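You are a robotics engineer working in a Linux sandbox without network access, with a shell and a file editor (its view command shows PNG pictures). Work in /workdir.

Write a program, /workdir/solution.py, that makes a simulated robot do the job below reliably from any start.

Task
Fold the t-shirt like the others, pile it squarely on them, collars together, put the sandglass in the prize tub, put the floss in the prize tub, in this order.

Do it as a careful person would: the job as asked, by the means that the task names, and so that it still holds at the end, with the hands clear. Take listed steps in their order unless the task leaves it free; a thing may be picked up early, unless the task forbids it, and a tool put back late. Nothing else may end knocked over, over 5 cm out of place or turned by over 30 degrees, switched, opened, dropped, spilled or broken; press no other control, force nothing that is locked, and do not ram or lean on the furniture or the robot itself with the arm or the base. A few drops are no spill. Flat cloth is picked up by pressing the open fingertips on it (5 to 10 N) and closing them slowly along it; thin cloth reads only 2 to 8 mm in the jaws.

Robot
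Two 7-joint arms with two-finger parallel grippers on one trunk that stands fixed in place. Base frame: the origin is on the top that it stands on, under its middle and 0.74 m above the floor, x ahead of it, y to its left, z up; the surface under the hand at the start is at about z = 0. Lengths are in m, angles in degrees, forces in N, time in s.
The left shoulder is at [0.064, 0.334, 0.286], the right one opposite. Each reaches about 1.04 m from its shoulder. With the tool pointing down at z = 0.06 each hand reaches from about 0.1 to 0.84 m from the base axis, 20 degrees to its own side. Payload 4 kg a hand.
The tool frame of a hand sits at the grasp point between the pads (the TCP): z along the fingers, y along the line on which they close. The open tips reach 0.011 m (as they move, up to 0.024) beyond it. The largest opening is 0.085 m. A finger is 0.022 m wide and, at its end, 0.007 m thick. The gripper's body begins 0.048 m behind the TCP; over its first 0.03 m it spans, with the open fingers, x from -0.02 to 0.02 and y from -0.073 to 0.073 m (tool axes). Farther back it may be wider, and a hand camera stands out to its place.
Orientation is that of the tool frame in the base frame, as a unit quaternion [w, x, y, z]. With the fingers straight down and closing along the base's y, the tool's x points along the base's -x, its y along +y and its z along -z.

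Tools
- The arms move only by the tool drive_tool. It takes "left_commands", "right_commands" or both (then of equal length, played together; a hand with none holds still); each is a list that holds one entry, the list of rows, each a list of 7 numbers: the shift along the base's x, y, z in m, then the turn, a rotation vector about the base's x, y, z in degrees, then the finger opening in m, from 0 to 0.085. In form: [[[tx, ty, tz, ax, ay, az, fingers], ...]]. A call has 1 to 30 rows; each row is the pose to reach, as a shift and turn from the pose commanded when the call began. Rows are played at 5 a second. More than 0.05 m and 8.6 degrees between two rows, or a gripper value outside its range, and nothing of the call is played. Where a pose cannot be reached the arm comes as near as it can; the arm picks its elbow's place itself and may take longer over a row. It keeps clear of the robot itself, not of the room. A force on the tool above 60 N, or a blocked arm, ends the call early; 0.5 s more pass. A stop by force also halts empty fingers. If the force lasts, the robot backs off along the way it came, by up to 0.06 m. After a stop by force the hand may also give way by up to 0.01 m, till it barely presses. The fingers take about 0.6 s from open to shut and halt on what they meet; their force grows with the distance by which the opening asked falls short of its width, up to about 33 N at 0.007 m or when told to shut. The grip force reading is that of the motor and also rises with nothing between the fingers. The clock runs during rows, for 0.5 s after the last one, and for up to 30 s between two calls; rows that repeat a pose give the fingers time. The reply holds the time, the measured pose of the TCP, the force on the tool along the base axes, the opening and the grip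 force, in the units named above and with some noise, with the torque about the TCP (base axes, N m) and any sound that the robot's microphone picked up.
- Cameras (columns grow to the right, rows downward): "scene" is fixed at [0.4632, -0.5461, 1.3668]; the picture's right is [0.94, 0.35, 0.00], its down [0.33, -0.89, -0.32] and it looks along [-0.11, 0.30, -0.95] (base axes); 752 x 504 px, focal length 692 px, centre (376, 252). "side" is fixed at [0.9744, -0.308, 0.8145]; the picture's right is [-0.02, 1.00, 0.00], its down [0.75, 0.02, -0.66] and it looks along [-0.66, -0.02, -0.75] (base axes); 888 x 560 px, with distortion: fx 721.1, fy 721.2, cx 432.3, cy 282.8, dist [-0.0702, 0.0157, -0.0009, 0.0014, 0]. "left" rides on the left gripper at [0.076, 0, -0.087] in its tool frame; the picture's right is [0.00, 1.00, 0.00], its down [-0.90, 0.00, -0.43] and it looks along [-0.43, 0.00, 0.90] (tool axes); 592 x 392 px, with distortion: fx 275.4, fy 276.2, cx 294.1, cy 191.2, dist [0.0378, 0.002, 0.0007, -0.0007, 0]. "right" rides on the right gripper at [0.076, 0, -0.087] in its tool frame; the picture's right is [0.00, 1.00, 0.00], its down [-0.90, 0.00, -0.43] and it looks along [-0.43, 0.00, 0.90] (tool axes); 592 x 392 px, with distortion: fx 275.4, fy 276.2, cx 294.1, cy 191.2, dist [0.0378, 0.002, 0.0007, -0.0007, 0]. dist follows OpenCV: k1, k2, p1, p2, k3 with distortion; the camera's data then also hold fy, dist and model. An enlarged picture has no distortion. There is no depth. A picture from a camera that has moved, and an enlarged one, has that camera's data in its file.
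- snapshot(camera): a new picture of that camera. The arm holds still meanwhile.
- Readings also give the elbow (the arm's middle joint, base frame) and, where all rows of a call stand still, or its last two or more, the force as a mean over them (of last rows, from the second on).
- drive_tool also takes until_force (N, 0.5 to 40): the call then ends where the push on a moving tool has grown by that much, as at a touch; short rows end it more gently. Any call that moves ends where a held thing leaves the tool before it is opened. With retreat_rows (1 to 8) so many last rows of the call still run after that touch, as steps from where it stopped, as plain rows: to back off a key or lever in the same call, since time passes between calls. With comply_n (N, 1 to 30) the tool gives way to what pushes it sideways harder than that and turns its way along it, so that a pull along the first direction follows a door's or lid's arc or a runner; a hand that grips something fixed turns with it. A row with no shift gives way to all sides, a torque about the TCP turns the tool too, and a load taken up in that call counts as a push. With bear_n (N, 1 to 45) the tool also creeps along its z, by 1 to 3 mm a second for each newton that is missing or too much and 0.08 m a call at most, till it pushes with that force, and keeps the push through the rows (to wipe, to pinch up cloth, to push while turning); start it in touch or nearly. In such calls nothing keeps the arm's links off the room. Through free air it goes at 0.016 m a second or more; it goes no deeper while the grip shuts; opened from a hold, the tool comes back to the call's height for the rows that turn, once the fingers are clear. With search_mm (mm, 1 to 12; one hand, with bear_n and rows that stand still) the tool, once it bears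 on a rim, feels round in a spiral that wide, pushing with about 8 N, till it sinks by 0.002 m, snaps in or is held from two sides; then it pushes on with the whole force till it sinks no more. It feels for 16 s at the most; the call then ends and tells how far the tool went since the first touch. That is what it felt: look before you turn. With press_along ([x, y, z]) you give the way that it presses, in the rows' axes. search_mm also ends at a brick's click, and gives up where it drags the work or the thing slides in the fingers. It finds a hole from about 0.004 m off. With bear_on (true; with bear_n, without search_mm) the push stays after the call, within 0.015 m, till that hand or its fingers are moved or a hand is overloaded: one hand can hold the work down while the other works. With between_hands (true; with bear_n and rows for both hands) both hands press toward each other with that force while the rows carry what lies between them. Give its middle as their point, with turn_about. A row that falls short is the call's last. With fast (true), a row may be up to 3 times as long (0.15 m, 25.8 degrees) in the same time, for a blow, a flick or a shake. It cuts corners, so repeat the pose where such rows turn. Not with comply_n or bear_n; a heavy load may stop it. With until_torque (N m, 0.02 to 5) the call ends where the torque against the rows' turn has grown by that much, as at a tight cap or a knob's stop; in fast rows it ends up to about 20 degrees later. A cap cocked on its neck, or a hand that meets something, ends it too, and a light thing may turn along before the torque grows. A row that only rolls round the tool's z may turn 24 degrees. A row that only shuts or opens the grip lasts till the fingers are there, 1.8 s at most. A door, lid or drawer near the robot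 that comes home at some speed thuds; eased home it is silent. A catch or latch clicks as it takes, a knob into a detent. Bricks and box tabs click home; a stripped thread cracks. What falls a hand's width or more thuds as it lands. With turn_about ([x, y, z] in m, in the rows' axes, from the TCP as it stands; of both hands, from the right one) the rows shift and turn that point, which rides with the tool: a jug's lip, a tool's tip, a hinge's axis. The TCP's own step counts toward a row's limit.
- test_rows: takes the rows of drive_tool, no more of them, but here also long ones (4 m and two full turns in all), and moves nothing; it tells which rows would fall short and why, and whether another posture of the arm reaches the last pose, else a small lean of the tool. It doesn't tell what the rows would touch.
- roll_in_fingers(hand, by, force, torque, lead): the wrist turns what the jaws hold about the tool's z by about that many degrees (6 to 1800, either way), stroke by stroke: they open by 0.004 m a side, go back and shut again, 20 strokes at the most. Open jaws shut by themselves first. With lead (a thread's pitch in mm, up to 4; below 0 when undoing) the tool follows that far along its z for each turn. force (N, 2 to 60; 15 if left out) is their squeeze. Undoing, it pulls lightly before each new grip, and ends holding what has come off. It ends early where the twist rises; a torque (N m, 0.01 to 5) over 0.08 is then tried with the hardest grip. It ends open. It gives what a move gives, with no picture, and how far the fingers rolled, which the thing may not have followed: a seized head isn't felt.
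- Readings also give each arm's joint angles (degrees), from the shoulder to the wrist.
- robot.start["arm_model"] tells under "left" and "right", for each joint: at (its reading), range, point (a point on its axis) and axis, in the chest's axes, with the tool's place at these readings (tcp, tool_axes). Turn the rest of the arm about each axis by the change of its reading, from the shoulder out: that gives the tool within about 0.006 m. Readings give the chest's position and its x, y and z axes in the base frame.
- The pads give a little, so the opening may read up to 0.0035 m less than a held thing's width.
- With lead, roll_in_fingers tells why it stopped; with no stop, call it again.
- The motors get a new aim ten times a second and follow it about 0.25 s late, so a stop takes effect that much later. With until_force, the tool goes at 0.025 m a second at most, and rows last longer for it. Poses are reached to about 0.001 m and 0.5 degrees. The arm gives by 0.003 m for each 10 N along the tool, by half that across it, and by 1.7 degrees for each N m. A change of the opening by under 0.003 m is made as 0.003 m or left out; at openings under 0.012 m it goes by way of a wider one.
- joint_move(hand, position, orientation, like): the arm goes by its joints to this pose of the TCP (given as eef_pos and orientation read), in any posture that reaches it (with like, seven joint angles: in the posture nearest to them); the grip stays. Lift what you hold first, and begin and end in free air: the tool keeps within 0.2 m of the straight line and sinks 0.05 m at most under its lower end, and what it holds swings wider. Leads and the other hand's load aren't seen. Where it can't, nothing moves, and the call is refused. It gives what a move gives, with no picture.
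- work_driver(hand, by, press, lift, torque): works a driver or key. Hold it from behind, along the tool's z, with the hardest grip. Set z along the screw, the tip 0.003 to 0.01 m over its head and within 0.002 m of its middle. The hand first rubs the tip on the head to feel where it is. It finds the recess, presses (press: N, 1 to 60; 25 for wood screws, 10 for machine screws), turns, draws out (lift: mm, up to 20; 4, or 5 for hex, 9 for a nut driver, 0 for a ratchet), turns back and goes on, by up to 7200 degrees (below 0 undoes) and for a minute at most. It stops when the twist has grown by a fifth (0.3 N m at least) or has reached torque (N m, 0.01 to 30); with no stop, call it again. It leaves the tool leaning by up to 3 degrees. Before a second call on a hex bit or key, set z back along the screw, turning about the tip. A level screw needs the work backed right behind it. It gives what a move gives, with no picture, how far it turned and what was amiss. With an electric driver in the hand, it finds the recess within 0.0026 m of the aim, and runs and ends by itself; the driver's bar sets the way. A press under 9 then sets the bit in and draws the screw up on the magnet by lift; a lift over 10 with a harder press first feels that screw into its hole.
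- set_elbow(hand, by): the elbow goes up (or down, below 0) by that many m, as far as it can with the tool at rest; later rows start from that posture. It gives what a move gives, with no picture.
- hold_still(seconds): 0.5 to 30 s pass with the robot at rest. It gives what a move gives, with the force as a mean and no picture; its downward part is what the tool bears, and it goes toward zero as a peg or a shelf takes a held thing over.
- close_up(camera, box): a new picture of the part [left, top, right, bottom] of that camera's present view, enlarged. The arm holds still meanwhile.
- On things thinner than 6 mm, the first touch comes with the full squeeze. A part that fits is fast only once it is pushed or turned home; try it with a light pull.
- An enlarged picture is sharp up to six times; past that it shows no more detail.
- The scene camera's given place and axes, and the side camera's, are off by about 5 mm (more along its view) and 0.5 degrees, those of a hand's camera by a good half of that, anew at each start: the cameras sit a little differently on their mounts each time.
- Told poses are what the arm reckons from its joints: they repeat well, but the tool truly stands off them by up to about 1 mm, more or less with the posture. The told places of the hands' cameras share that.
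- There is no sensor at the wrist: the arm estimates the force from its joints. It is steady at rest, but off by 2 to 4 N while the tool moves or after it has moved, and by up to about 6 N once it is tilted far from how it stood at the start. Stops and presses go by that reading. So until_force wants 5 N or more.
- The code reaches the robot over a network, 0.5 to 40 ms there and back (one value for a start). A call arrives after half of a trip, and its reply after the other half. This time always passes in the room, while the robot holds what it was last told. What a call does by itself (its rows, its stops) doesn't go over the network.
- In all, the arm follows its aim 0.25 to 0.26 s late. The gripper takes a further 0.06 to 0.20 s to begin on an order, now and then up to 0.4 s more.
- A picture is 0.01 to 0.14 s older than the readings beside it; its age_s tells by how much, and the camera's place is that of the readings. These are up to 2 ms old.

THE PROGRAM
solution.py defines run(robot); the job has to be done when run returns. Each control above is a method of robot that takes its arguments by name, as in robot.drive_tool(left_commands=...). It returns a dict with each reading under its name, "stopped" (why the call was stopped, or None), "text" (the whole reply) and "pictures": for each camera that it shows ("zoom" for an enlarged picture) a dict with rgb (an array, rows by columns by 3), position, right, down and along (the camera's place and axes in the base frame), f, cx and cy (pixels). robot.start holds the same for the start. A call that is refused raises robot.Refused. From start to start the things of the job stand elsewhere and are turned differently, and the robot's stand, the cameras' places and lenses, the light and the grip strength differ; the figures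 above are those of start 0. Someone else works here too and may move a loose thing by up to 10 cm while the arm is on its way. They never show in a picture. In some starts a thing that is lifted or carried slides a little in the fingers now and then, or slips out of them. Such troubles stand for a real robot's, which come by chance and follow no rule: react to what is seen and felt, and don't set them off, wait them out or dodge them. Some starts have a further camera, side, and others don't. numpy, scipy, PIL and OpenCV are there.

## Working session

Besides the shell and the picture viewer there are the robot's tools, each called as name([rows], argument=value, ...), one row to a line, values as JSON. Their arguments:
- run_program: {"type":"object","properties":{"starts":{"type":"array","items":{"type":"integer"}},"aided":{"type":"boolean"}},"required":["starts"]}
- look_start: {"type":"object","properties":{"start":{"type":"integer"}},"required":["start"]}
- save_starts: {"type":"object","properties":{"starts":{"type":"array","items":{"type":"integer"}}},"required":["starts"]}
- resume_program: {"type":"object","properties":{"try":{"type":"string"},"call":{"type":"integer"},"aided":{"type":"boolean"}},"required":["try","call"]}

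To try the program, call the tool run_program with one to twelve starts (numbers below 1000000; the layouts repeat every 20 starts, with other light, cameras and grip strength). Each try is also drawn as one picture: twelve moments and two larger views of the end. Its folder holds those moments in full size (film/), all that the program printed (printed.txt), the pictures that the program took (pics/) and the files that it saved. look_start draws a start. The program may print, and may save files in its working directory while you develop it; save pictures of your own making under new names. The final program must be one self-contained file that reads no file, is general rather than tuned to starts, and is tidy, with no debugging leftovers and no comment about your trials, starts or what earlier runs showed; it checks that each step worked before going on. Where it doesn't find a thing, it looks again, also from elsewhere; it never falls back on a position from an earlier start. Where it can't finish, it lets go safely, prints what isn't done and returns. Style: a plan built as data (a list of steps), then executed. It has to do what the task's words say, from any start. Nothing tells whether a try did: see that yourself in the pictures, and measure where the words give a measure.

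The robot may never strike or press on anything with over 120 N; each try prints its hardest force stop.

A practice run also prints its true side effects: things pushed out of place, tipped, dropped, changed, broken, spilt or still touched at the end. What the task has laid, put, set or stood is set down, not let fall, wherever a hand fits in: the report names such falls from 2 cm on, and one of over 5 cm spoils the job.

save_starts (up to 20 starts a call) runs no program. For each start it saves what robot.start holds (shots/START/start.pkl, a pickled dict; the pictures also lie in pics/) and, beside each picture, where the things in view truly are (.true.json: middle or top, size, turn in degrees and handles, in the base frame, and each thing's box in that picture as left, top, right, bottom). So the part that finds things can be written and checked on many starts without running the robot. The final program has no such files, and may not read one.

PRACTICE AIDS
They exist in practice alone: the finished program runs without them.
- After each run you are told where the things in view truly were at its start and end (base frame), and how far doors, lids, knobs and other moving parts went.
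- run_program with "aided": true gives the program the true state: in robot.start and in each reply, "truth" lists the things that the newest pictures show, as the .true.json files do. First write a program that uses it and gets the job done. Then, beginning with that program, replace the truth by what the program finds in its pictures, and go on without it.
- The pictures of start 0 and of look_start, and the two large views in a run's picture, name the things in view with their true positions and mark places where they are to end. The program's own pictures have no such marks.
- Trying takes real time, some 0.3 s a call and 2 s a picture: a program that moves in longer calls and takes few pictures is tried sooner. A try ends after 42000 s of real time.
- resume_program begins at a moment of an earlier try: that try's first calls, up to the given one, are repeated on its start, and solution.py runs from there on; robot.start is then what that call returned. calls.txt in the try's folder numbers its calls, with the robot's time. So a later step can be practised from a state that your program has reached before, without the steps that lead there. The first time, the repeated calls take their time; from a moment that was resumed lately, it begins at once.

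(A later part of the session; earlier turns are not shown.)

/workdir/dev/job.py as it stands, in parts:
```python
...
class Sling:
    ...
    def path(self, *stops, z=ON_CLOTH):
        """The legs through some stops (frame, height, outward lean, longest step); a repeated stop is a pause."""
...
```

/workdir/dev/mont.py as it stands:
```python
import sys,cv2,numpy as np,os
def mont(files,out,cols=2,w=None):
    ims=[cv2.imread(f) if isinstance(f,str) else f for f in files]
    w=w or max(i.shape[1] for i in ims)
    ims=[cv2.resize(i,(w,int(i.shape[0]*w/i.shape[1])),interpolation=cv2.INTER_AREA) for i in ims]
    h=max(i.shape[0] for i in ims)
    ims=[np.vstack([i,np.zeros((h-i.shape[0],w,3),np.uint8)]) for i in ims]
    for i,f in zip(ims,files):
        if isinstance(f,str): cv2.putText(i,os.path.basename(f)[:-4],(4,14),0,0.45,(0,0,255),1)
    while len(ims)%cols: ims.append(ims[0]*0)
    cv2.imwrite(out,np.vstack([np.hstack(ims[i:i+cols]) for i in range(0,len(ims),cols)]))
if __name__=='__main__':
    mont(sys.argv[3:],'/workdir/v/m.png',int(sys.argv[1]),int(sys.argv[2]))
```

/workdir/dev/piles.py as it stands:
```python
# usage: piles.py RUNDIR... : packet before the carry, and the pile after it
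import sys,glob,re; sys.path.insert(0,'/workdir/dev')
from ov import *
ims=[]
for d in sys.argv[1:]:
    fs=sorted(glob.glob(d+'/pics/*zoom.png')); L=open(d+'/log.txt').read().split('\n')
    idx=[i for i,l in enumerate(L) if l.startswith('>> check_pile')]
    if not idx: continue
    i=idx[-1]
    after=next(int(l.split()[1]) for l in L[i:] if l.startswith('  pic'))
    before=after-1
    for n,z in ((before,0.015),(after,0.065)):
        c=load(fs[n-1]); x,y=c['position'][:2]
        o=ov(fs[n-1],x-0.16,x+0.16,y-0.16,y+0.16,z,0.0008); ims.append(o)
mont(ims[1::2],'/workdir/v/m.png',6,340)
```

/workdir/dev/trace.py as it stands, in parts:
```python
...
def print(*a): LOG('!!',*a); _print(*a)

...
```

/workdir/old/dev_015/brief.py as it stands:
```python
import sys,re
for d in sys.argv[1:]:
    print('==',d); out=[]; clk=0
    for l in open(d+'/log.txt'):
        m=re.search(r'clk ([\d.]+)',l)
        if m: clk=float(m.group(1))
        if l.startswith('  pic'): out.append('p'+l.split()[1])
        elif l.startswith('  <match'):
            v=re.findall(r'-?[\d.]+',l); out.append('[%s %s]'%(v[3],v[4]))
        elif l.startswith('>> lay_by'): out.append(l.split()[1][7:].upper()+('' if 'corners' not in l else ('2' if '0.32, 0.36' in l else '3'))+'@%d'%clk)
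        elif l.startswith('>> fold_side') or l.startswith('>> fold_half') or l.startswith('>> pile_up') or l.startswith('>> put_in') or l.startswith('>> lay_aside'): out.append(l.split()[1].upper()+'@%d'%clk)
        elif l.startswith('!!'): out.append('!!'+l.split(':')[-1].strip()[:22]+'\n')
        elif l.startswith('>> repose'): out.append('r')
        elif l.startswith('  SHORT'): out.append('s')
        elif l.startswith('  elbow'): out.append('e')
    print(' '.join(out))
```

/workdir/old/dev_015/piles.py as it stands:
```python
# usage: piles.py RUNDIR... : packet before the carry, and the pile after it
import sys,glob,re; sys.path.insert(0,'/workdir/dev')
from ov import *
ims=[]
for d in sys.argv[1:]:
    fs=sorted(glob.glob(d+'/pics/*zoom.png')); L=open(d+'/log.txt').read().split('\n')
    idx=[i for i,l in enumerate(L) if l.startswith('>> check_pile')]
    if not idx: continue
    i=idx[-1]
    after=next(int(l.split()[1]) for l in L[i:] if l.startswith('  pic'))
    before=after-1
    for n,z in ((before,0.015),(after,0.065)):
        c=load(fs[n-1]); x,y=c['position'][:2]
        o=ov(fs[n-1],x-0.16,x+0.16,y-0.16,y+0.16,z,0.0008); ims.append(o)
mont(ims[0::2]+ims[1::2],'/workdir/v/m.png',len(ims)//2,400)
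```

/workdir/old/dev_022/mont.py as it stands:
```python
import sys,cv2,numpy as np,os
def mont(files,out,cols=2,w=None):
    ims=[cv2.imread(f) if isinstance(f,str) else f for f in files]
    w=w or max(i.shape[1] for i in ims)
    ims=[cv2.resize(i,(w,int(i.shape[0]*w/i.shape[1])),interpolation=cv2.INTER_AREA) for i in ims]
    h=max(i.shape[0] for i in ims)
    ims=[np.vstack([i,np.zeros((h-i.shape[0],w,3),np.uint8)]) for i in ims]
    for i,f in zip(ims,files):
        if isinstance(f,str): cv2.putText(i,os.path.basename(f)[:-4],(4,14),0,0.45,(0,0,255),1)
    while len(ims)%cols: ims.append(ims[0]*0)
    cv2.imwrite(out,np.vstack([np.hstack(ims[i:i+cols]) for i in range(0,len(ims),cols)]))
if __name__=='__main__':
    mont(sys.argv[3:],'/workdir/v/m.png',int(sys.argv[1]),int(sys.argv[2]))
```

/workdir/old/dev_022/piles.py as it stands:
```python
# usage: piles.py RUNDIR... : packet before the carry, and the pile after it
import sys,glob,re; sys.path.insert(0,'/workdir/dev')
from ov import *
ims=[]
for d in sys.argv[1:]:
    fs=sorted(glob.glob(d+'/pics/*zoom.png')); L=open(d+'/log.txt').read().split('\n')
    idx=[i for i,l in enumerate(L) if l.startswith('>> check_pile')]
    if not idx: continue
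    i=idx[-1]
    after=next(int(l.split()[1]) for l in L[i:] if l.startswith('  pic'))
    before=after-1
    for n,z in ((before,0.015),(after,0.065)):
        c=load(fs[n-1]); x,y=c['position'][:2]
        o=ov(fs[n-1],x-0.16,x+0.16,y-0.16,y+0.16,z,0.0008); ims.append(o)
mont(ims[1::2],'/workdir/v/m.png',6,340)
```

run_program(starts=[187,207,210,230,182,197,184,186,188,195,196,199])

```text
start 187: the program ran to its end; ended at 309 s after 186 calls; force stops 0; side effects: none; picture: runs/025_start187/film.png
truly, at the start (base frame, m): orange t-shirt middle [0.42, -0.033, 0.035], its own corners (two of the hem, then the upper outer ends) [[0.413, -0.077, 0.001], [0.393, -0.027, 0.002], [0.411, 0.083, 0.001], [0.478, -0.073, 0.001]], the middle of its top edge [0.421, -0.003, 0.056], 18% lying open; sandglass middle [0.539, -0.237, 0.041], turned -90.0 degrees; prize tub top [0.397, -0.289, 0.006], turned 73.0 degrees; floss middle [0.538, -0.299, 0.027], turned -90.0 degrees; prize tub middle [0.397, -0.289, 0.019], turned 73.0 degrees; white gift tray middle [0.539, -0.271, 0.006], turned -90.0 degrees
truly, at the end (base frame, m): orange t-shirt middle [0.512, 0.396, 0.064], its own corners (two of the hem, then the upper outer ends) [[0.404, 0.377, 0.062], [0.429, 0.447, 0.066], [0.495, 0.352, 0.06], [0.524, 0.372, 0.07]], the middle of its top edge [0.403, 0.415, 0.061], 28% lying open; sandglass middle [0.373, -0.307, 0.041], turned -106.0 degrees; prize tub top [0.397, -0.289, 0.006], turned 73.0 degrees; floss middle [0.409, -0.269, 0.027], turned -107.0 degrees; folded orange t-shirt middle [0.501, 0.402, 0.041], turned 79.0 degrees; folded orange t-shirt middle [0.502, 0.402, 0.02], turned 77.0 degrees; white pile board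 middle [0.511, 0.396, 0.005], turned 79.0 degrees; prize tub middle [0.397, -0.289, 0.019], turned 73.0 degrees; white gift tray middle [0.539, -0.271, 0.006], turned -90.0 degrees

start 207: the program ran to its end; ended at 276 s after 175 calls; force stops 0; side effects: none; picture: runs/025_start207/film.png
truly, at the start (base frame, m): orange t-shirt middle [0.42, -0.033, 0.035], its own corners (two of the hem, then the upper outer ends) [[0.413, -0.077, 0.001], [0.393, -0.027, 0.002], [0.411, 0.083, 0.001], [0.478, -0.073, 0.001]], the middle of its top edge [0.421, -0.003, 0.056], 18% lying open; sandglass middle [0.539, -0.237, 0.041], turned -90.0 degrees; prize tub top [0.397, -0.289, 0.006], turned 73.0 degrees; floss middle [0.538, -0.299, 0.027], turned -90.0 degrees; prize tub middle [0.397, -0.289, 0.019], turned 73.0 degrees; white gift tray middle [0.539, -0.271, 0.006], turned -90.0 degrees
truly, at the end (base frame, m): orange t-shirt middle [0.51, 0.399, 0.067], its own corners (two of the hem, then the upper outer ends) [[0.418, 0.379, 0.056], [0.417, 0.446, 0.055], [0.498, 0.439, 0.059], [0.519, 0.405, 0.07]], the middle of its top edge [0.398, 0.418, 0.056], 26% lying open; sandglass middle [0.375, -0.308, 0.041], turned -107.0 degrees; prize tub top [0.397, -0.289, 0.006], turned 73.0 degrees; floss middle [0.41, -0.271, 0.027], turned -106.0 degrees; folded orange t-shirt middle [0.501, 0.402, 0.041], turned 81.0 degrees; folded orange t-shirt middle [0.503, 0.404, 0.02], turned 79.0 degrees; white pile board middle [0.511, 0.396, 0.005], turned 79.0 degrees; prize tub middle [0.397, -0.289, 0.019], turned 73.0 degrees; white gift tray middle [0.539, -0.271, 0.006], turned -90.0 degrees

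start 210: the program ran to its end; ended at 295 s after 183 calls; force stops 0; side effects: none; picture: runs/025_start210/film.png
truly, at the start (base frame, m): orange t-shirt middle [0.47, -0.033, 0.035], its own corners (two of the hem, then the upper outer ends) [[0.463, -0.077, 0.001], [0.443, -0.027, 0.002], [0.461, 0.083, 0.001], [0.528, -0.073, 0.001]], the middle of its top edge [0.471, -0.003, 0.056], 18% lying open; sandglass middle [0.63, -0.298, 0.041], turned 146.0 degrees; prize tub top [0.425, -0.341, 0.006], turned 104.0 degrees; floss middle [0.579, -0.263, 0.027], turned 146.0 degrees; prize tub middle [0.425, -0.341, 0.019], turned 104.0 degrees; white gift tray middle [0.602, -0.279, 0.006], turned 146.0 degrees
truly, at the end (base frame, m): orange t-shirt middle [0.492, 0.365, 0.065], its own corners (two of the hem, then the upper outer ends) [[0.384, 0.37, 0.063], [0.411, 0.429, 0.067], [0.519, 0.403, 0.061], [0.494, 0.344, 0.073]], the middle of its top edge [0.399, 0.412, 0.066], 27% lying open; sandglass middle [0.415, -0.37, 0.041], turned 103.0 degrees; prize tub top [0.425, -0.341, 0.006], turned 104.0 degrees; floss middle [0.426, -0.319, 0.027], turned 104.0 degrees; folded orange t-shirt middle [0.477, 0.373, 0.041], turned 66.0 degrees; folded orange t-shirt middle [0.479, 0.364, 0.02], turned 63.0 degrees; prize tub middle [0.425, -0.341, 0.019], turned 104.0 degrees; white pile board middle [0.484, 0.365, 0.005], turned 65.0 degrees; white gift tray middle [0.602, -0.279, 0.006], turned 146.0 degrees
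truly, parts that move: locker six door turns from 0 (shut) to 88 (open) degrees: 0 at the start, 0 to 0 on the way, 0 at the end

start 230: the program ran to its end; ended at 327 s after 200 calls; force stops 0; side effects: none; picture: runs/025_start230/film.png
truly, at the start (base frame, m): orange t-shirt middle [0.47, -0.033, 0.035], its own corners (two of the hem, then the upper outer ends) [[0.463, -0.077, 0.001], [0.443, -0.027, 0.002], [0.461, 0.083, 0.001], [0.528, -0.073, 0.001]], the middle of its top edge [0.471, -0.003, 0.056], 18% lying open; sandglass middle [0.63, -0.298, 0.041], turned 146.0 degrees; prize tub top [0.425, -0.341, 0.006], turned 104.0 degrees; floss middle [0.579, -0.263, 0.027], turned 146.0 degrees; prize tub middle [0.425, -0.341, 0.019], turned 104.0 degrees; white gift tray middle [0.602, -0.279, 0.006], turned 146.0 degrees
truly, at the end (base frame, m): orange t-shirt middle [0.49, 0.373, 0.064], its own corners (two of the hem, then the upper outer ends) [[0.383, 0.382, 0.062], [0.41, 0.44, 0.065], [0.486, 0.404, 0.058], [0.48, 0.376, 0.07]], the middle of its top edge [0.388, 0.414, 0.06], 27% lying open; sandglass middle [0.414, -0.37, 0.041], turned 103.0 degrees; prize tub top [0.425, -0.341, 0.006], turned 104.0 degrees; floss middle [0.425, -0.32, 0.027], turned 104.0 degrees; folded orange t-shirt middle [0.473, 0.375, 0.041], turned 66.0 degrees; folded orange t-shirt middle [0.475, 0.366, 0.02], turned 63.0 degrees; prize tub middle [0.425, -0.341, 0.019], turned 104.0 degrees; white pile board middle [0.484, 0.365, 0.005], turned 65.0 degrees; white gift tray middle [0.602, -0.279, 0.006], turned 146.0 degrees

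start 182: the program ran to its end; ended at 343 s after 202 calls; force stops 0; side effects: none; picture: runs/025_start182/film.png
truly, at the start (base frame, m): orange t-shirt middle [0.467, -0.079, 0.032], its own corners (two of the hem, then the upper outer ends) [[0.546, -0.075, 0.001], [0.474, -0.083, 0.001], [0.418, 0.019, 0.001], [0.522, -0.156, 0.001]], the middle of its top edge [0.383, -0.057, 0.005], 21% lying open; sandglass middle [0.577, -0.342, 0.041], turned 43.0 degrees; prize tub top [0.447, -0.36, 0.006], turned 78.0 degrees; floss middle [0.622, -0.3, 0.027], turned 43.0 degrees; prize tub middle [0.447, -0.36, 0.019], turned 78.0 degrees
truly, at the end (base frame, m): orange t-shirt middle [0.525, 0.344, 0.065], its own corners (two of the hem, then the upper outer ends) [[0.428, 0.289, 0.066], [0.417, 0.353, 0.071], [0.536, 0.317, 0.056], [0.501, 0.362, 0.064]], the middle of its top edge [0.428, 0.317, 0.06], 27% lying open; sandglass middle [0.427, -0.383, 0.041], turned 78.0 degrees; prize tub top [0.447, -0.36, 0.006], turned 78.0 degrees; floss middle [0.461, -0.342, 0.027], turned 79.0 degrees; folded orange t-shirt middle [0.514, 0.339, 0.041], turned 102.0 degrees; prize tub middle [0.447, -0.36, 0.019], turned 78.0 degrees; folded orange t-shirt middle [0.515, 0.33, 0.02], turned 99.0 degrees; white pile board middle [0.527, 0.338, 0.005], turned 101.0 degrees; white gift tray middle [0.602, -0.319, 0.006], turned 43.0 degrees; locker six door middle [0.244, 0.728, 0.367], turned to 0.0 degrees (shut 0.0, open 88.0)
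truly, parts that move: locker six door turns from 0 (shut) to 88 (open) degrees: 0 at the start, 0 to 0 on the way, 0 at the end

start 197: the program ran to its end; ended at 611 s after 306 calls; force stops 0; side effects: none; picture: runs/025_start197/film.png
truly, at the start (base frame, m): orange t-shirt middle [0.47, 0.067, 0.035], its own corners (two of the hem, then the upper outer ends) [[0.463, 0.023, 0.001], [0.443, 0.073, 0.002], [0.461, 0.183, 0.001], [0.528, 0.027, 0.001]], the middle of its top edge [0.471, 0.097, 0.056], 18% lying open; sandglass middle [0.609, -0.221, 0.041], turned 104.0 degrees; prize tub top [0.435, -0.248, 0.006], turned 74.0 degrees; floss middle [0.594, -0.161, 0.027], turned 104.0 degrees; prize tub middle [0.435, -0.248, 0.019], turned 74.0 degrees; white gift tray middle [0.601, -0.188, 0.006], turned 104.0 degrees
truly, at the end (base frame, m): orange t-shirt middle [0.35, 0.093, 0.005], its own corners (two of the hem, then the upper outer ends) [[0.552, -0.088, 0.013], [0.272, -0.146, 0.004], [0.188, 0.125, 0.001], [0.496, 0.233, 0.001]], the middle of its top edge [0.298, 0.286, 0.002], 92% lying open; sandglass middle [0.609, -0.221, 0.041], turned 104.0 degrees; prize tub top [0.435, -0.248, 0.006], turned 74.0 degrees; floss middle [0.594, -0.161, 0.027], turned 104.0 degrees; folded orange t-shirt middle [0.489, 0.512, 0.041], turned 106.0 degrees; prize tub middle [0.435, -0.248, 0.019], turned 74.0 degrees; folded orange t-shirt middle [0.491, 0.505, 0.02], turned 104.0 degrees; white pile board middle [0.498, 0.512, 0.005], turned 105.0 degrees; white gift tray middle [0.601, -0.188, 0.006], turned 104.0 degrees
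lay it on the pile: something sticks out of the folded shirt
spread the t-shirt face down: the shirt had to be taken off the pile
spread the t-shirt face down: time cap
Not done: spread the t-shirt face down; fold in its right side; fold in its left side; tuck in what sticks out; fold it in half; lay it on the pile; put the sandglass in the prize tub; put the floss in the prize tub

start 184: the program ran to its end; ended at 283 s after 173 calls; force stops 0; side effects: none; picture: runs/025_start184/film.png
truly, at the start (base frame, m): orange t-shirt middle [0.423, -0.111, 0.032], its own corners (two of the hem, then the upper outer ends) [[0.344, -0.115, 0.001], [0.416, -0.107, 0.001], [0.472, -0.209, 0.001], [0.368, -0.034, 0.001]], the middle of its top edge [0.507, -0.133, 0.005], 20% lying open; sandglass middle [0.582, -0.39, 0.041], turned -132.0 degrees; prize tub top [0.38, -0.437, 0.006], turned 104.0 degrees; floss middle [0.541, -0.436, 0.027], turned -132.0 degrees; prize tub middle [0.38, -0.437, 0.019], turned 104.0 degrees; white gift tray middle [0.559, -0.415, 0.006], turned -132.0 degrees; folded orange t-shirt middle [0.434, 0.326, 0.041], turned 81.0 degrees
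truly, at the end (base frame, m): orange t-shirt middle [0.444, 0.323, 0.065], its own corners (two of the hem, then the upper outer ends) [[0.329, 0.317, 0.06], [0.353, 0.365, 0.061], [0.461, 0.367, 0.069], [0.451, 0.299, 0.06]], the middle of its top edge [0.339, 0.34, 0.058], 26% lying open; sandglass middle [0.357, -0.409, 0.041], turned 103.0 degrees; prize tub top [0.38, -0.437, 0.006], turned 104.0 degrees; floss middle [0.393, -0.449, 0.027], turned 104.0 degrees; folded orange t-shirt middle [0.426, 0.328, 0.041], turned 80.0 degrees; folded orange t-shirt middle [0.428, 0.329, 0.02], turned 78.0 degrees; white pile board middle [0.436, 0.323, 0.005], turned 79.0 degrees; prize tub middle [0.38, -0.437, 0.019], turned 104.0 degrees; white gift tray middle [0.559, -0.415, 0.006], turned -132.0 degrees

start 186: the program ran to its end; ended at 305 s after 185 calls; force stops 0; side effects: none; picture: runs/025_start186/film.png
truly, at the start (base frame, m): orange t-shirt middle [0.467, -0.029, 0.032], its own corners (two of the hem, then the upper outer ends) [[0.546, -0.025, 0.001], [0.474, -0.033, 0.001], [0.418, 0.069, 0.001], [0.522, -0.106, 0.001]], the middle of its top edge [0.383, -0.007, 0.005], 21% lying open; sandglass middle [0.62, -0.336, 0.041], turned -88.0 degrees; prize tub top [0.421, -0.337, 0.006], turned 87.0 degrees; floss middle [0.622, -0.398, 0.027], turned -88.0 degrees; prize tub middle [0.421, -0.337, 0.019], turned 87.0 degrees; white gift tray middle [0.621, -0.37, 0.006], turned -88.0 degrees
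truly, at the end (base frame, m): orange t-shirt middle [0.502, 0.366, 0.064], its own corners (two of the hem, then the upper outer ends) [[0.399, 0.385, 0.057], [0.43, 0.426, 0.062], [0.523, 0.405, 0.061], [0.464, 0.31, 0.061]], the middle of its top edge [0.395, 0.409, 0.053], 27% lying open; sandglass middle [0.406, -0.307, 0.041], turned 78.0 degrees; prize tub top [0.421, -0.337, 0.006], turned 87.0 degrees; floss middle [0.429, -0.357, 0.027], turned -93.0 degrees; folded orange t-shirt middle [0.492, 0.374, 0.041], turned 65.0 degrees; folded orange t-shirt middle [0.494, 0.365, 0.02], turned 63.0 degrees; prize tub middle [0.421, -0.337, 0.019], turned 87.0 degrees; white pile board middle [0.499, 0.366, 0.005], turned 64.0 degrees; white gift tray middle [0.621, -0.37, 0.006], turned -88.0 degrees
truly, parts that move: locker six door turns from 0 (shut) to 88 (open) degrees: 0 at the start, 0 to 0 on the way, 0 at the end

start 188: the program ran to its end; ended at 309 s after 202 calls; force stops 0; side effects: none; picture: runs/025_start188/film.png
truly, at the start (base frame, m): orange t-shirt middle [0.473, -0.011, 0.032], its own corners (two of the hem, then the upper outer ends) [[0.394, -0.015, 0.001], [0.466, -0.007, 0.001], [0.522, -0.109, 0.001], [0.418, 0.066, 0.001]], the middle of its top edge [0.557, -0.033, 0.005], 20% lying open; sandglass middle [0.595, -0.368, 0.041], turned 50.0 degrees; prize tub top [0.437, -0.35, 0.006], turned 99.0 degrees; floss middle [0.635, -0.321, 0.027], turned 50.0 degrees; prize tub middle [0.437, -0.35, 0.019], turned 99.0 degrees; white gift tray middle [0.617, -0.342, 0.006], turned 50.0 degrees
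truly, at the end (base frame, m): orange t-shirt middle [0.514, 0.403, 0.065], its own corners (two of the hem, then the upper outer ends) [[0.413, 0.382, 0.061], [0.418, 0.433, 0.067], [0.512, 0.427, 0.061], [0.516, 0.356, 0.07]], the middle of its top edge [0.41, 0.402, 0.059], 24% lying open; sandglass middle [0.421, -0.324, 0.041], turned -80.0 degrees; prize tub top [0.44, -0.35, 0.006], turned 100.0 degrees; floss middle [0.453, -0.366, 0.015], turned -170.0 degrees; folded orange t-shirt middle [0.501, 0.398, 0.041], turned 86.0 degrees; folded orange t-shirt middle [0.503, 0.399, 0.02], turned 83.0 degrees; prize tub middle [0.44, -0.35, 0.019], turned 100.0 degrees; white pile board middle [0.508, 0.394, 0.005], turned 84.0 degrees; white gift tray middle [0.617, -0.342, 0.006], turned 50.0 degrees
put the floss in the prize tub: the floss slipped from the fingers

start 195: the program ran to its end; ended at 247 s after 161 calls; force stops 0; side effects: none; picture: runs/025_start195/film.png
truly, at the start (base frame, m): orange t-shirt middle [0.473, -0.011, 0.032], its own corners (two of the hem, then the upper outer ends) [[0.394, -0.015, 0.001], [0.466, -0.007, 0.001], [0.522, -0.109, 0.001], [0.418, 0.066, 0.001]], the middle of its top edge [0.557, -0.033, 0.005], 20% lying open; sandglass middle [0.574, -0.329, 0.041], turned 83.0 degrees; prize tub top [0.448, -0.286, 0.006], turned 86.0 degrees; floss middle [0.582, -0.267, 0.027], turned 83.0 degrees; prize tub middle [0.448, -0.286, 0.019], turned 86.0 degrees; white gift tray middle [0.578, -0.295, 0.006], turned 83.0 degrees
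truly, at the end (base frame, m): orange t-shirt middle [0.54, 0.422, 0.066], its own corners (two of the hem, then the upper outer ends) [[0.448, 0.38, 0.067], [0.43, 0.45, 0.065], [0.537, 0.441, 0.058], [0.537, 0.361, 0.061]], the middle of its top edge [0.448, 0.412, 0.085], 24% lying open; sandglass middle [0.429, -0.311, 0.041], turned 88.0 degrees; prize tub top [0.448, -0.286, 0.006], turned 86.0 degrees; floss middle [0.456, -0.265, 0.027], turned 86.0 degrees; folded orange t-shirt middle [0.528, 0.422, 0.041], turned 100.0 degrees; folded orange t-shirt middle [0.529, 0.412, 0.02], turned 97.0 degrees; prize tub middle [0.448, -0.286, 0.019], turned 86.0 degrees; white pile board middle [0.538, 0.42, 0.005], turned 98.0 degrees; white gift tray middle [0.578, -0.295, 0.006], turned 83.0 degrees
truly, parts that move: locker six door turns from 0 (shut) to 88 (open) degrees: 0 at the start, 0 to 0 on the way, 0 at the end

start 196: the program ran to its end; ended at 280 s after 164 calls; force stops 0; side effects: none; picture: runs/025_start196/film.png
truly, at the start (base frame, m): orange t-shirt middle [0.423, -0.011, 0.032], its own corners (two of the hem, then the upper outer ends) [[0.344, -0.015, 0.001], [0.416, -0.007, 0.001], [0.472, -0.109, 0.001], [0.368, 0.066, 0.001]], the middle of its top edge [0.507, -0.033, 0.005], 20% lying open; sandglass middle [0.585, -0.325, 0.041], turned -98.0 degrees; prize tub top [0.405, -0.319, 0.006], turned 55.0 degrees; floss middle [0.575, -0.386, 0.027], turned -98.0 degrees; prize tub middle [0.405, -0.319, 0.019], turned 55.0 degrees; white gift tray middle [0.58, -0.358, 0.006], turned -98.0 degrees
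truly, at the end (base frame, m): orange t-shirt middle [0.419, 0.383, 0.066], its own corners (two of the hem, then the upper outer ends) [[0.328, 0.355, 0.062], [0.339, 0.413, 0.067], [0.406, 0.416, 0.059], [0.404, 0.333, 0.06]], the middle of its top edge [0.349, 0.387, 0.082], 23% lying open; sandglass middle [0.375, -0.327, 0.041], turned -119.0 degrees; prize tub top [0.405, -0.319, 0.006], turned 55.0 degrees; floss middle [0.422, -0.303, 0.027], turned -125.0 degrees; folded orange t-shirt middle [0.413, 0.384, 0.041], turned 87.0 degrees; folded orange t-shirt middle [0.414, 0.384, 0.02], turned 84.0 degrees; white pile board middle [0.422, 0.379, 0.005], turned 85.0 degrees; prize tub middle [0.405, -0.319, 0.019], turned 55.0 degrees; white gift tray middle [0.58, -0.358, 0.006], turned -98.0 degrees
truly, parts that move: locker six door turns from 0 (shut) to 88 (open) degrees: 0 at the start, 0 to 0 on the way, 0 at the end

start 199: the program ran to its end; ended at 249 s after 162 calls; force stops 0; side effects: none; picture: runs/025_start199/film.png
truly, at the start (base frame, m): orange t-shirt middle [0.47, 0.017, 0.035], its own corners (two of the hem, then the upper outer ends) [[0.463, -0.027, 0.001], [0.443, 0.023, 0.002], [0.461, 0.133, 0.001], [0.528, -0.023, 0.001]], the middle of its top edge [0.471, 0.047, 0.056], 18% lying open; sandglass middle [0.656, -0.346, 0.041], turned -140.0 degrees; prize tub top [0.456, -0.236, 0.006], turned 88.0 degrees; floss middle [0.609, -0.386, 0.027], turned -140.0 degrees; white gift tray middle [0.63, -0.368, 0.006], turned -140.0 degrees; prize tub middle [0.456, -0.236, 0.019], turned 88.0 degrees
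truly, at the end (base frame, m): orange t-shirt middle [0.585, 0.421, 0.066], its own corners (two of the hem, then the upper outer ends) [[0.494, 0.411, 0.058], [0.485, 0.462, 0.055], [0.579, 0.466, 0.061], [0.575, 0.393, 0.066]], the middle of its top edge [0.51, 0.424, 0.077], 24% lying open; sandglass middle [0.437, -0.206, 0.041], turned -94.0 degrees; prize tub top [0.456, -0.236, 0.006], turned 88.0 degrees; floss middle [0.46, -0.253, 0.027], turned -93.0 degrees; folded orange t-shirt middle [0.572, 0.426, 0.041], turned 90.0 degrees; folded orange t-shirt middle [0.573, 0.424, 0.02], turned 87.0 degrees; prize tub middle [0.456, -0.236, 0.019], turned 88.0 degrees; white pile board middle [0.581, 0.422, 0.005], turned 87.0 degrees; white gift tray middle [0.63, -0.368, 0.006], turned -140.0 degrees
```

```bash
cd /workdir; python3 dev/brief.py runs/025_*; python3 dev/piles.py runs/025_*
```

```text
== runs/025_start182
t p1 p2 p3 s p4 [0.256 0.000 h0.205 UP] TIP@13 p5 [0.415 0.000 h0.200] TIP@32 p6 [0.351 0.000 h0.238] ENDS@55 p7 [0.657 0.000 h0.076] SLEEVES@79 p8 [0.396 0.018 h0.244] TIP@104 p9 [0.448 0.000 h0.249] ENDS@126 e p10 [0.824 0.000 h0.005] HEM@152 e e p11 [1.000 0.000 h0.006 FLAT] HEM@181 t r r p12 FOLD_SIDE@208 p13 [1.0 0.0] FOLD_SIDE@225 p14 [1.0 0.0] TUCK_IN@238 p15 [0.999 0.0] FOLD_HALF@240 p16 [0.999 0.0] e PILE_UP@260 e p17 p18 [0.993 0.0] {a -0.107 0.119 b -0.091 0.092 edges -0.090 0.089 tooth 0.0000 0.000 0.000} e p19 {a -0.115 0.103 b -0.095 0.098 edges -0.092 0.096 tooth 0.0057 0.032 0.005} PUT_IN_TUB@293 p20 p21 p22 e p23 p24 s p25 PUT_IN_TUB@320 p26 p27 p28 p29 s p30 END@342
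== runs/025_start184
p1 p2 p3 s p4 [0.252 0.000 h0.209 UP] TIP@15 p5 [0.459 0.008 h0.247] ENDS@33 p6 [0.601 0.000 h0.224] SLEEVES@54 p7 [0.723 0.008 h0.010] HEM@77 e e p8 [0.999 0.000 h0.010 FLAT] HEM@105 p9 FOLD_SIDE@125 p10 [0.999 0.0] FOLD_SIDE@142 p11 [0.986 0.0] TUCK_IN@154 p12 [0.999 0.0] FOLD_HALF@157 p13 [0.992 0.0] e e PILE_UP@177 e e p14 p15 [0.986 0.0] {a -0.105 0.117 b -0.087 0.088 edges -0.085 0.085 tooth 0.0000 0.000 0.000} e e e p16 {a -0.116 0.107 b -0.094 0.090 edges -0.092 0.088 tooth 0.0058 0.038 -0.009} PUT_IN_TUB@218 e p17 p18 p19 e p20 p21 s e p22 PUT_IN_TUB@253 p23 p24 p25 p26 s e p27 END@283
== runs/025_start186
p1 p2 p3 s p4 [0.255 0.000 h0.210] TIP@14 p5 [0.472 0.000 h0.167] TIP@33 p6 [0.520 0.010 h0.198] ENDS@55 p7 [0.613 0.001 h0.227] SLEEVES@79 e p8 [0.773 0.000 h0.005 UP] HEM@103 e e p9 p10 [0.988 0.000 h0.010 FLAT] HEM@133 p11 FOLD_SIDE@155 p12 [1.0 0.0] FOLD_SIDE@171 p13 [1.0 0.0] TUCK_IN@185 p14 [1.0 0.0] FOLD_HALF@187 p15 [1.0 0.0] e PILE_UP@207 e p16 p17 [0.995 0.001] {a -0.111 0.123 b -0.091 0.092 edges -0.089 0.087 tooth 0.0000 0.000 0.000} e e p18 {a -0.125 0.106 b -0.096 0.095 edges -0.090 0.091 tooth 0.0057 0.029 -0.007} PUT_IN_TUB@243 p19 e p20 p21 e p22 p23 s p24 PUT_IN_TUB@276 p25 p26 e p27 p28 s p29 END@305
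== runs/025_start187
p1 p2 p3 e s p4 [0.230 0.000 h0.203] TIP@15 p5 [0.536 0.001 h0.164] TIP@33 p6 [0.519 0.000 h0.222] ENDS@59 e p7 [0.628 0.000 h0.218] SLEEVES@84 p8 [0.847 0.000 h0.007 UP] HEM@106 e e p9 p10 [1.000 0.000 h0.006 FLAT] HEM@136 p11 FOLD_SIDE@157 p12 [1.0 0.0] e FOLD_SIDE@175 p13 [1.0 0.0] TUCK_IN@189 p14 [1.0 0.0] FOLD_HALF@191 p15 [1.0 0.0] e PILE_UP@210 e p16 e p17 [0.999 0.0] {a -0.110 0.121 b -0.098 0.096 edges -0.096 0.095 tooth 0.0000 0.000 0.000} p18 {a -0.121 0.103 b -0.100 0.098 edges -0.097 0.097 tooth 0.0055 0.031 -0.007} PUT_IN_TUB@243 p19 p20 e p21 p22 s p23 PUT_IN_TUB@272 p24 p25 e p26 p27 s r p28 e END@308
== runs/025_start188
t p1 p2 p3 e s p4 [0.255 0.000 h0.209 UP] TIP@15 p5 [0.450 0.000 h0.210] ENDS@35 p6 [0.745 0.007 h0.031 UP] SLEEVES@56 e p7 [0.774 0.000 h0.006] HEM@80 e e U U e e e p8 [1.000 0.000 h0.009 FLAT] HEM@121 p9 FOLD_SIDE@145 p10 [1.0 0.0] FOLD_SIDE@161 p11 [0.999 0.0] TUCK_IN@174 p12 [0.991 0.0] FOLD_HALF@177 p13 [0.986 0.0] e PILE_UP@197 p14 p15 [0.985 0.0] {a -0.108 0.116 b -0.085 0.089 edges -0.084 0.084 tooth 0.0000 0.000 0.000} e e p16 {a -0.111 0.105 b -0.086 0.099 edges -0.085 0.094 tooth 0.0056 0.039 0.010} PUT_IN_TUB@228 p17 p18 p19 e p20 p21 s p22 PUT_IN_TUB@256 p23 e p24 e p25 s !!the floss slipped from the fin
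 PUT_IN_TUB@277 p26 p27 p28 p29 e p30 p31 s p32 END@309
== runs/025_start195
r p1 p2 p3 s p4 [0.257 0.000 h0.204 UP] TIP@20 p5 [0.597 0.000 h0.142 UP] ENDS@40 e p6 [0.795 0.000 h0.011] HEM@64 e p7 [0.999 0.000 h0.008 FLAT] HEM@87 p8 FOLD_SIDE@109 p9 [0.999 0.0] FOLD_SIDE@124 p10 [0.999 0.0] TUCK_IN@138 p11 [0.999 0.0] FOLD_HALF@141 p12 [0.999 0.0] PILE_UP@157 e e p13 e p14 [0.996 0.0] {a -0.109 0.120 b -0.090 0.090 edges -0.089 0.088 tooth 0.0000 0.000 0.000} e p15 {a -0.115 0.102 b -0.090 0.092 edges -0.088 0.088 tooth 0.0057 0.034 0.002} PUT_IN_TUB@193 e p16 p17 p18 e p19 p20 s p21 PUT_IN_TUB@221 p22 p23 e p24 p25 s p26 END@247
== runs/025_start196
t p1 p2 p3 s p4 [0.257 0.000 h0.205 UP] TIP@16 p5 [0.543 0.002 h0.196 UP] ENDS@34 e p6 [0.745 0.000 h0.008] HEM@63 e e p7 [1.000 0.000 h0.005 FLAT] HEM@93 U p8 FOLD_SIDE@115 p9 [1.0 0.0] FOLD_SIDE@134 p10 [1.0 0.0] TUCK_IN@149 p11 [1.0 0.0] FOLD_HALF@152 p12 [1.0 0.0] e PILE_UP@171 e p13 p14 [1.0 0.004] {a -0.111 0.127 b -0.092 0.093 edges -0.091 0.090 tooth 0.0000 0.000 0.000} e e e p15 {a -0.114 0.101 b -0.092 0.098 edges -0.087 0.097 tooth 0.0058 0.022 -0.000} PUT_IN_TUB@212 p16 p17 p18 e p19 p20 s p21 PUT_IN_TUB@243 p22 p23 e p24 p25 s r p26 e END@280
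== runs/025_start197
t r p1 p2 p3 e s p4 [0.229 0.001 h0.204] TIP@23 p5 [0.519 0.000 h0.226] ENDS@42 p6 [0.589 0.000 h0.235] SLEEVES@66 e p7 [0.802 0.000 h0.014 UP] HEM@91 e e p8 p9 [0.965 0.000 h0.010] HEM@121 p10 FOLD_SIDE@144 p11 [0.999 0.0] s s FOLD_SIDE@161 t e r r p12 [0.998 0.0] e r e TUCK_IN@191 p13 [0.995 0.0] FOLD_HALF@193 p14 [0.995 0.0] PILE_UP@211 e p15 e p16 [0.989 0.0] {a -0.106 0.114 b -0.092 0.092 edges -0.090 0.091 tooth 0.0000 0.000 0.000} e p17 {a -0.112 0.117 b -0.107 0.092 edges -0.090 0.087 tooth 0.0056 0.057 -0.007} !!something sticks out of the fo
 p18 p19 TAKE_OFF_PILE@250 e LAY_ASIDE@261 U U !!the shirt had to be taken off 
 p20 p21 p22 [0.366 0.000 h0.207] TIP@275 p23 [0.502 0.003 h0.104 UP] ENDS@296 e p24 [0.482 0.003 h0.240] TRAILING@322 p25 [0.799 0.000 h0.043] SLEEVES@345 e p26 [0.512 0.001 h0.259] TIP@368 p27 [0.460 0.000 h0.221] ENDS@398 e p28 [0.523 0.001 h0.257] TRAILING@424 p29 [0.407 0.001 h0.104] TIP@449 e p30 [0.479 0.001 h0.168] ENDS@475 e p31 [0.573 0.000 h0.070] SLEEVES@505 p32 [0.871 0.000 h0.041] SLEEVES@529 e p33 [0.741 0.000 h0.044 UP] HEM@556 p34 [0.851 0.127 h0.083] HEM@584 e !!time cap
 !!spread the t-shirt face down; 
 END@610
== runs/025_start199
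p1 p2 p3 e s p4 [0.231 0.000 h0.203] TIP@15 p5 [0.494 0.001 h0.224] ENDS@34 e p6 [0.746 0.000 h0.022 UP] HEM@59 U p7 p8 [0.985 0.000 h0.017 FLAT] HEM@86 e p9 FOLD_SIDE@113 p10 [0.996 0.0] FOLD_SIDE@127 p11 [0.971 0.0] TUCK_IN@143 p12 [0.987 0.0] FOLD_HALF@146 p13 [0.986 0.0] PILE_UP@161 p14 p15 [0.988 0.0] {a -0.110 0.119 b -0.087 0.088 edges -0.085 0.086 tooth 0.0000 0.000 0.000} e p16 {a -0.113 0.103 b -0.091 0.087 edges -0.088 0.086 tooth 0.0057 0.039 -0.004} PUT_IN_TUB@192 p17 p18 p19 e p20 p21 s p22 PUT_IN_TUB@219 p23 e p24 p25 p26 s e p27 e END@249
== runs/025_start207
t p1 p2 p3 e s p4 [0.231 0.000 h0.182 UP] TIP@15 p5 [0.474 0.000 h0.213] TIP@34 p6 [0.404 0.000 h0.250] ENDS@58 e p7 [0.710 0.005 h0.010 UP] HEM@79 e e p8 p9 [0.989 0.000 h0.012 FLAT] HEM@108 p10 FOLD_SIDE@130 p11 [1.0 0.0] e FOLD_SIDE@148 p12 [0.999 0.0] TUCK_IN@163 p13 p14 [1.0 0.0] FOLD_HALF@167 p15 [1.0 0.0] e PILE_UP@184 p16 p17 [1.0 0.001] {a -0.110 0.123 b -0.095 0.094 edges -0.092 0.093 tooth 0.0000 0.000 0.000} e p18 {a -0.128 0.099 b -0.099 0.092 edges -0.093 0.091 tooth 0.0060 0.026 -0.007} PUT_IN_TUB@217 p19 p20 e p21 p22 s p23 PUT_IN_TUB@246 p24 p25 e p26 p27 s e p28 END@275
== runs/025_start210
p1 p2 p3 s p4 [0.224 0.001 h0.169] TIP@14 p5 [0.429 0.000 h0.231] TIP@32 p6 [0.522 0.007 h0.240] ENDS@54 e p7 [0.462 0.002 h0.261] TRAILING@78 p8 [0.719 0.000 h0.020 UP] HEM@102 p9 p10 [0.998 0.000 h0.010 FLAT] HEM@127 p11 FOLD_SIDE@149 p12 [1.0 0.0] t r r FOLD_SIDE@168 p13 [1.0 0.0] TUCK_IN@183 p14 [1.0 0.0] FOLD_HALF@185 p15 [1.0 0.0] e PILE_UP@206 e e p16 p17 [0.993 0.0] {a -0.107 0.117 b -0.093 0.092 edges -0.091 0.091 tooth 0.0000 0.000 0.000} p18 {a -0.112 0.108 b -0.094 0.093 edges -0.089 0.092 tooth 0.0056 0.040 0.007} PUT_IN_TUB@242 p19 e p20 p21 p22 p23 s p24 PUT_IN_TUB@271 p25 p26 p27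 p28 s p29 END@294
== runs/025_start230
r p1 p2 p3 s p4 [0.223 0.001 h0.170] TIP@21 p5 [0.541 0.000 h0.230] TIP@39 p6 [0.558 0.006 h0.206] ENDS@65 p7 [0.620 0.000 h0.224] SLEEVES@87 p8 [0.807 0.000 h0.007] HEM@110 e U U e e p9 [1.000 0.000 h0.005 FLAT] HEM@146 e U e p10 FOLD_SIDE@172 p11 e p12 [1.0 0.0] s r r FOLD_SIDE@200 p13 [1.0 0.0] TUCK_IN@215 p14 [1.0 0.0] FOLD_HALF@217 p15 [1.0 0.0] e PILE_UP@236 e e p16 p17 [0.997 0.002] {a -0.108 0.120 b -0.093 0.104 edges -0.092 0.097 tooth 0.0000 0.000 0.000} e e p18 {a -0.121 0.105 b -0.090 0.107 edges -0.086 0.103 tooth 0.0057 0.033 0.008} PUT_IN_TUB@275 p19 e p20 p21 p22 p23 s p24 PUT_IN_TUB@303 p25 p26 p27 p28 s p29 END@327
```

View /workdir/v/m.png

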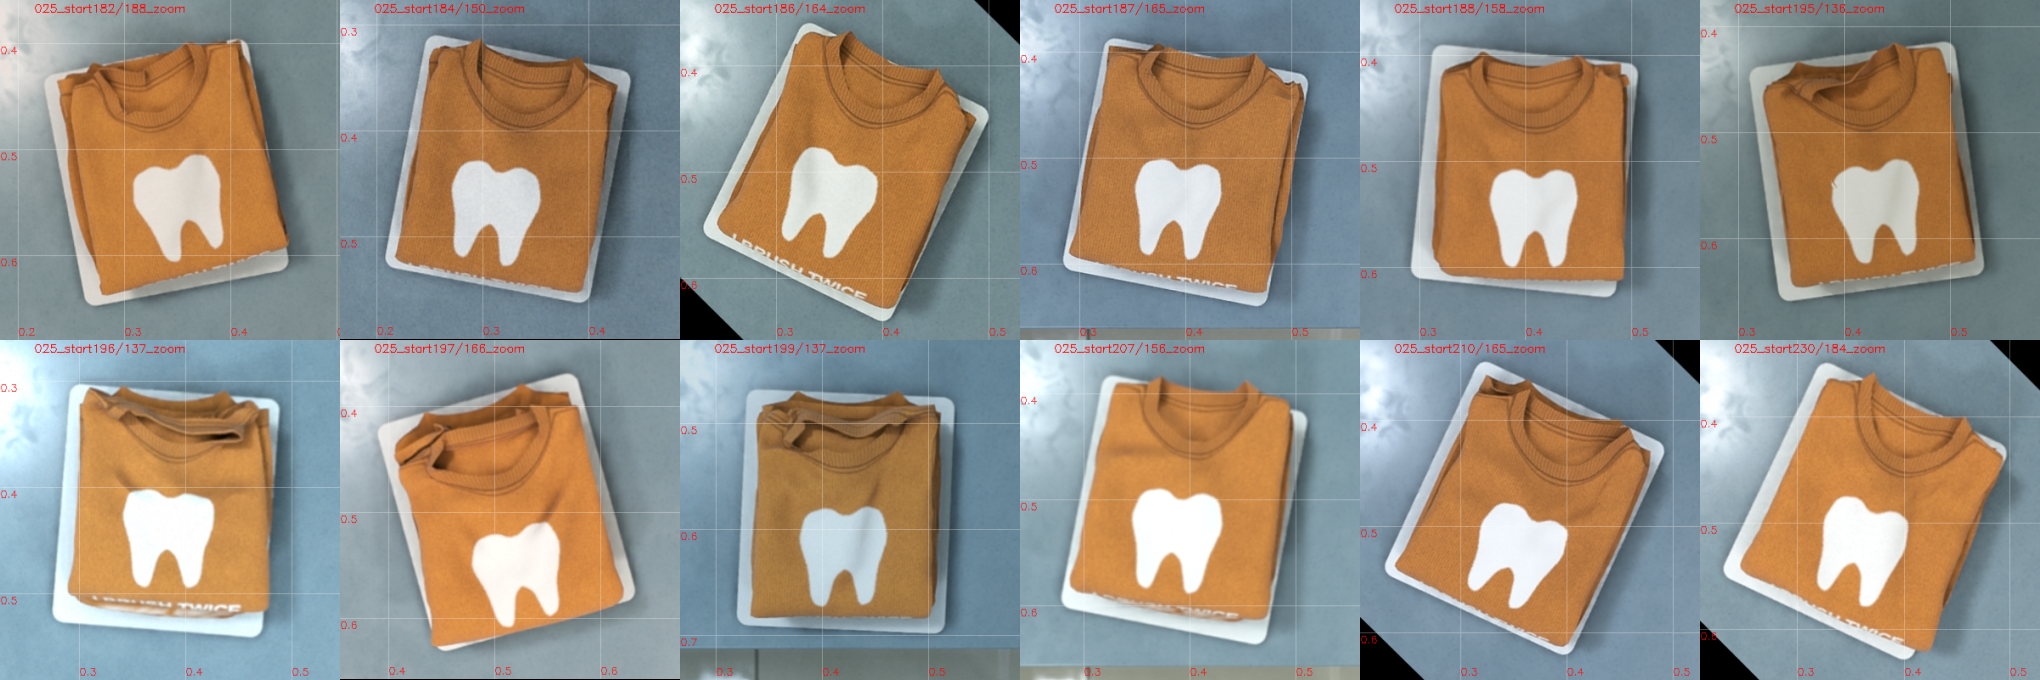

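```bash
cd /workdir && cat dev/multi.py dev/piles.py; python3 - <<'E'
import cv2,glob,sys
sys.path.insert(0,'dev')
from mont import mont
ims=[]
for s,n in ((195,136),(196,137),(197,166),(199,137),(182,188),(210,165)):
    f=glob.glob(f'runs/025_start{s}/pics/*{n}_zoom.png')[0]; im=cv2.imread(f); print(im.shape)
    import numpy as np
    m=(im[...,2].astype(int)-im[...,0]>60); ys,xs=np.nonzero(m); cy,cx=int(ys.mean()),int(xs.mean()); r=int(np.sqrt(m.sum())*0.75)
    im=cv2.copyMakeBorder(im,300,300,300,300,0); ims.append(cv2.resize(im[cy+300-r:cy+300+r,cx+300-r:cx+300+r],(640,640),interpolation=cv2.INTER_CUBIC))
mont(ims,'v/m.png',3,640)
E
```

```text
# usage: multi.py COLS WIDTH RUN:START:pic[,pic..] ...   top view centred on the camera
import sys,glob; sys.path.insert(0,'/workdir/dev')
from ov import *
ims=[]
R=float(sys.argv[3])
for a in sys.argv[4:]:
    run,st,ps=a.split(':'); fs=sorted(glob.glob(f'/workdir/runs/{int(run):03d}_start{st}/pics/*zoom.png'))
    ns=[]
    for p in ps.split(','):
        ns+=list(range(int(p.split('-')[0]),int(p.split('-')[1])+1)) if '-' in p else [int(p)]
    for n in ns:
        c=load(fs[n-1]); x,y=c['position'][:2]
        o=ov(fs[n-1],x-R,x+R,y-R,y+R,0.005,R/350); cv2.putText(o,f'{st} p{n}',(10,60),0,1.5,(0,0,255),3); ims.append(o)
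mont(ims,'/workdir/v/m.png',int(sys.argv[1]),int(sys.argv[2]))
# usage: piles.py RUNDIR... : packet before the carry, and the pile after it
import sys,glob,re; sys.path.insert(0,'/workdir/dev')
from ov import *
ims=[]
for d in sys.argv[1:]:
    fs=sorted(glob.glob(d+'/pics/*zoom.png')); L=open(d+'/log.txt').read().split('\n')
    idx=[i for i,l in enumerate(L) if l.startswith('>> check_pile')]
    if not idx: continue
    i=idx[-1]
    after=next(int(l.split()[1]) for l in L[i:] if l.startswith('  pic'))
    before=after-1
    for n,z in ((before,0.015),(after,0.065)):
        c=load(fs[n-1]); x,y=c['position'][:2]
        o=ov(fs[n-1],x-0.16,x+0.16,y-0.16,y+0.16,z,0.0008); ims.append(o)
mont(ims[1::2],'/workdir/v/m.png',6,340)
(393, 592, 3)
(393, 592, 3)
(393, 592, 3)
(393, 592, 3)
(393, 592, 3)
(393, 592, 3)
```

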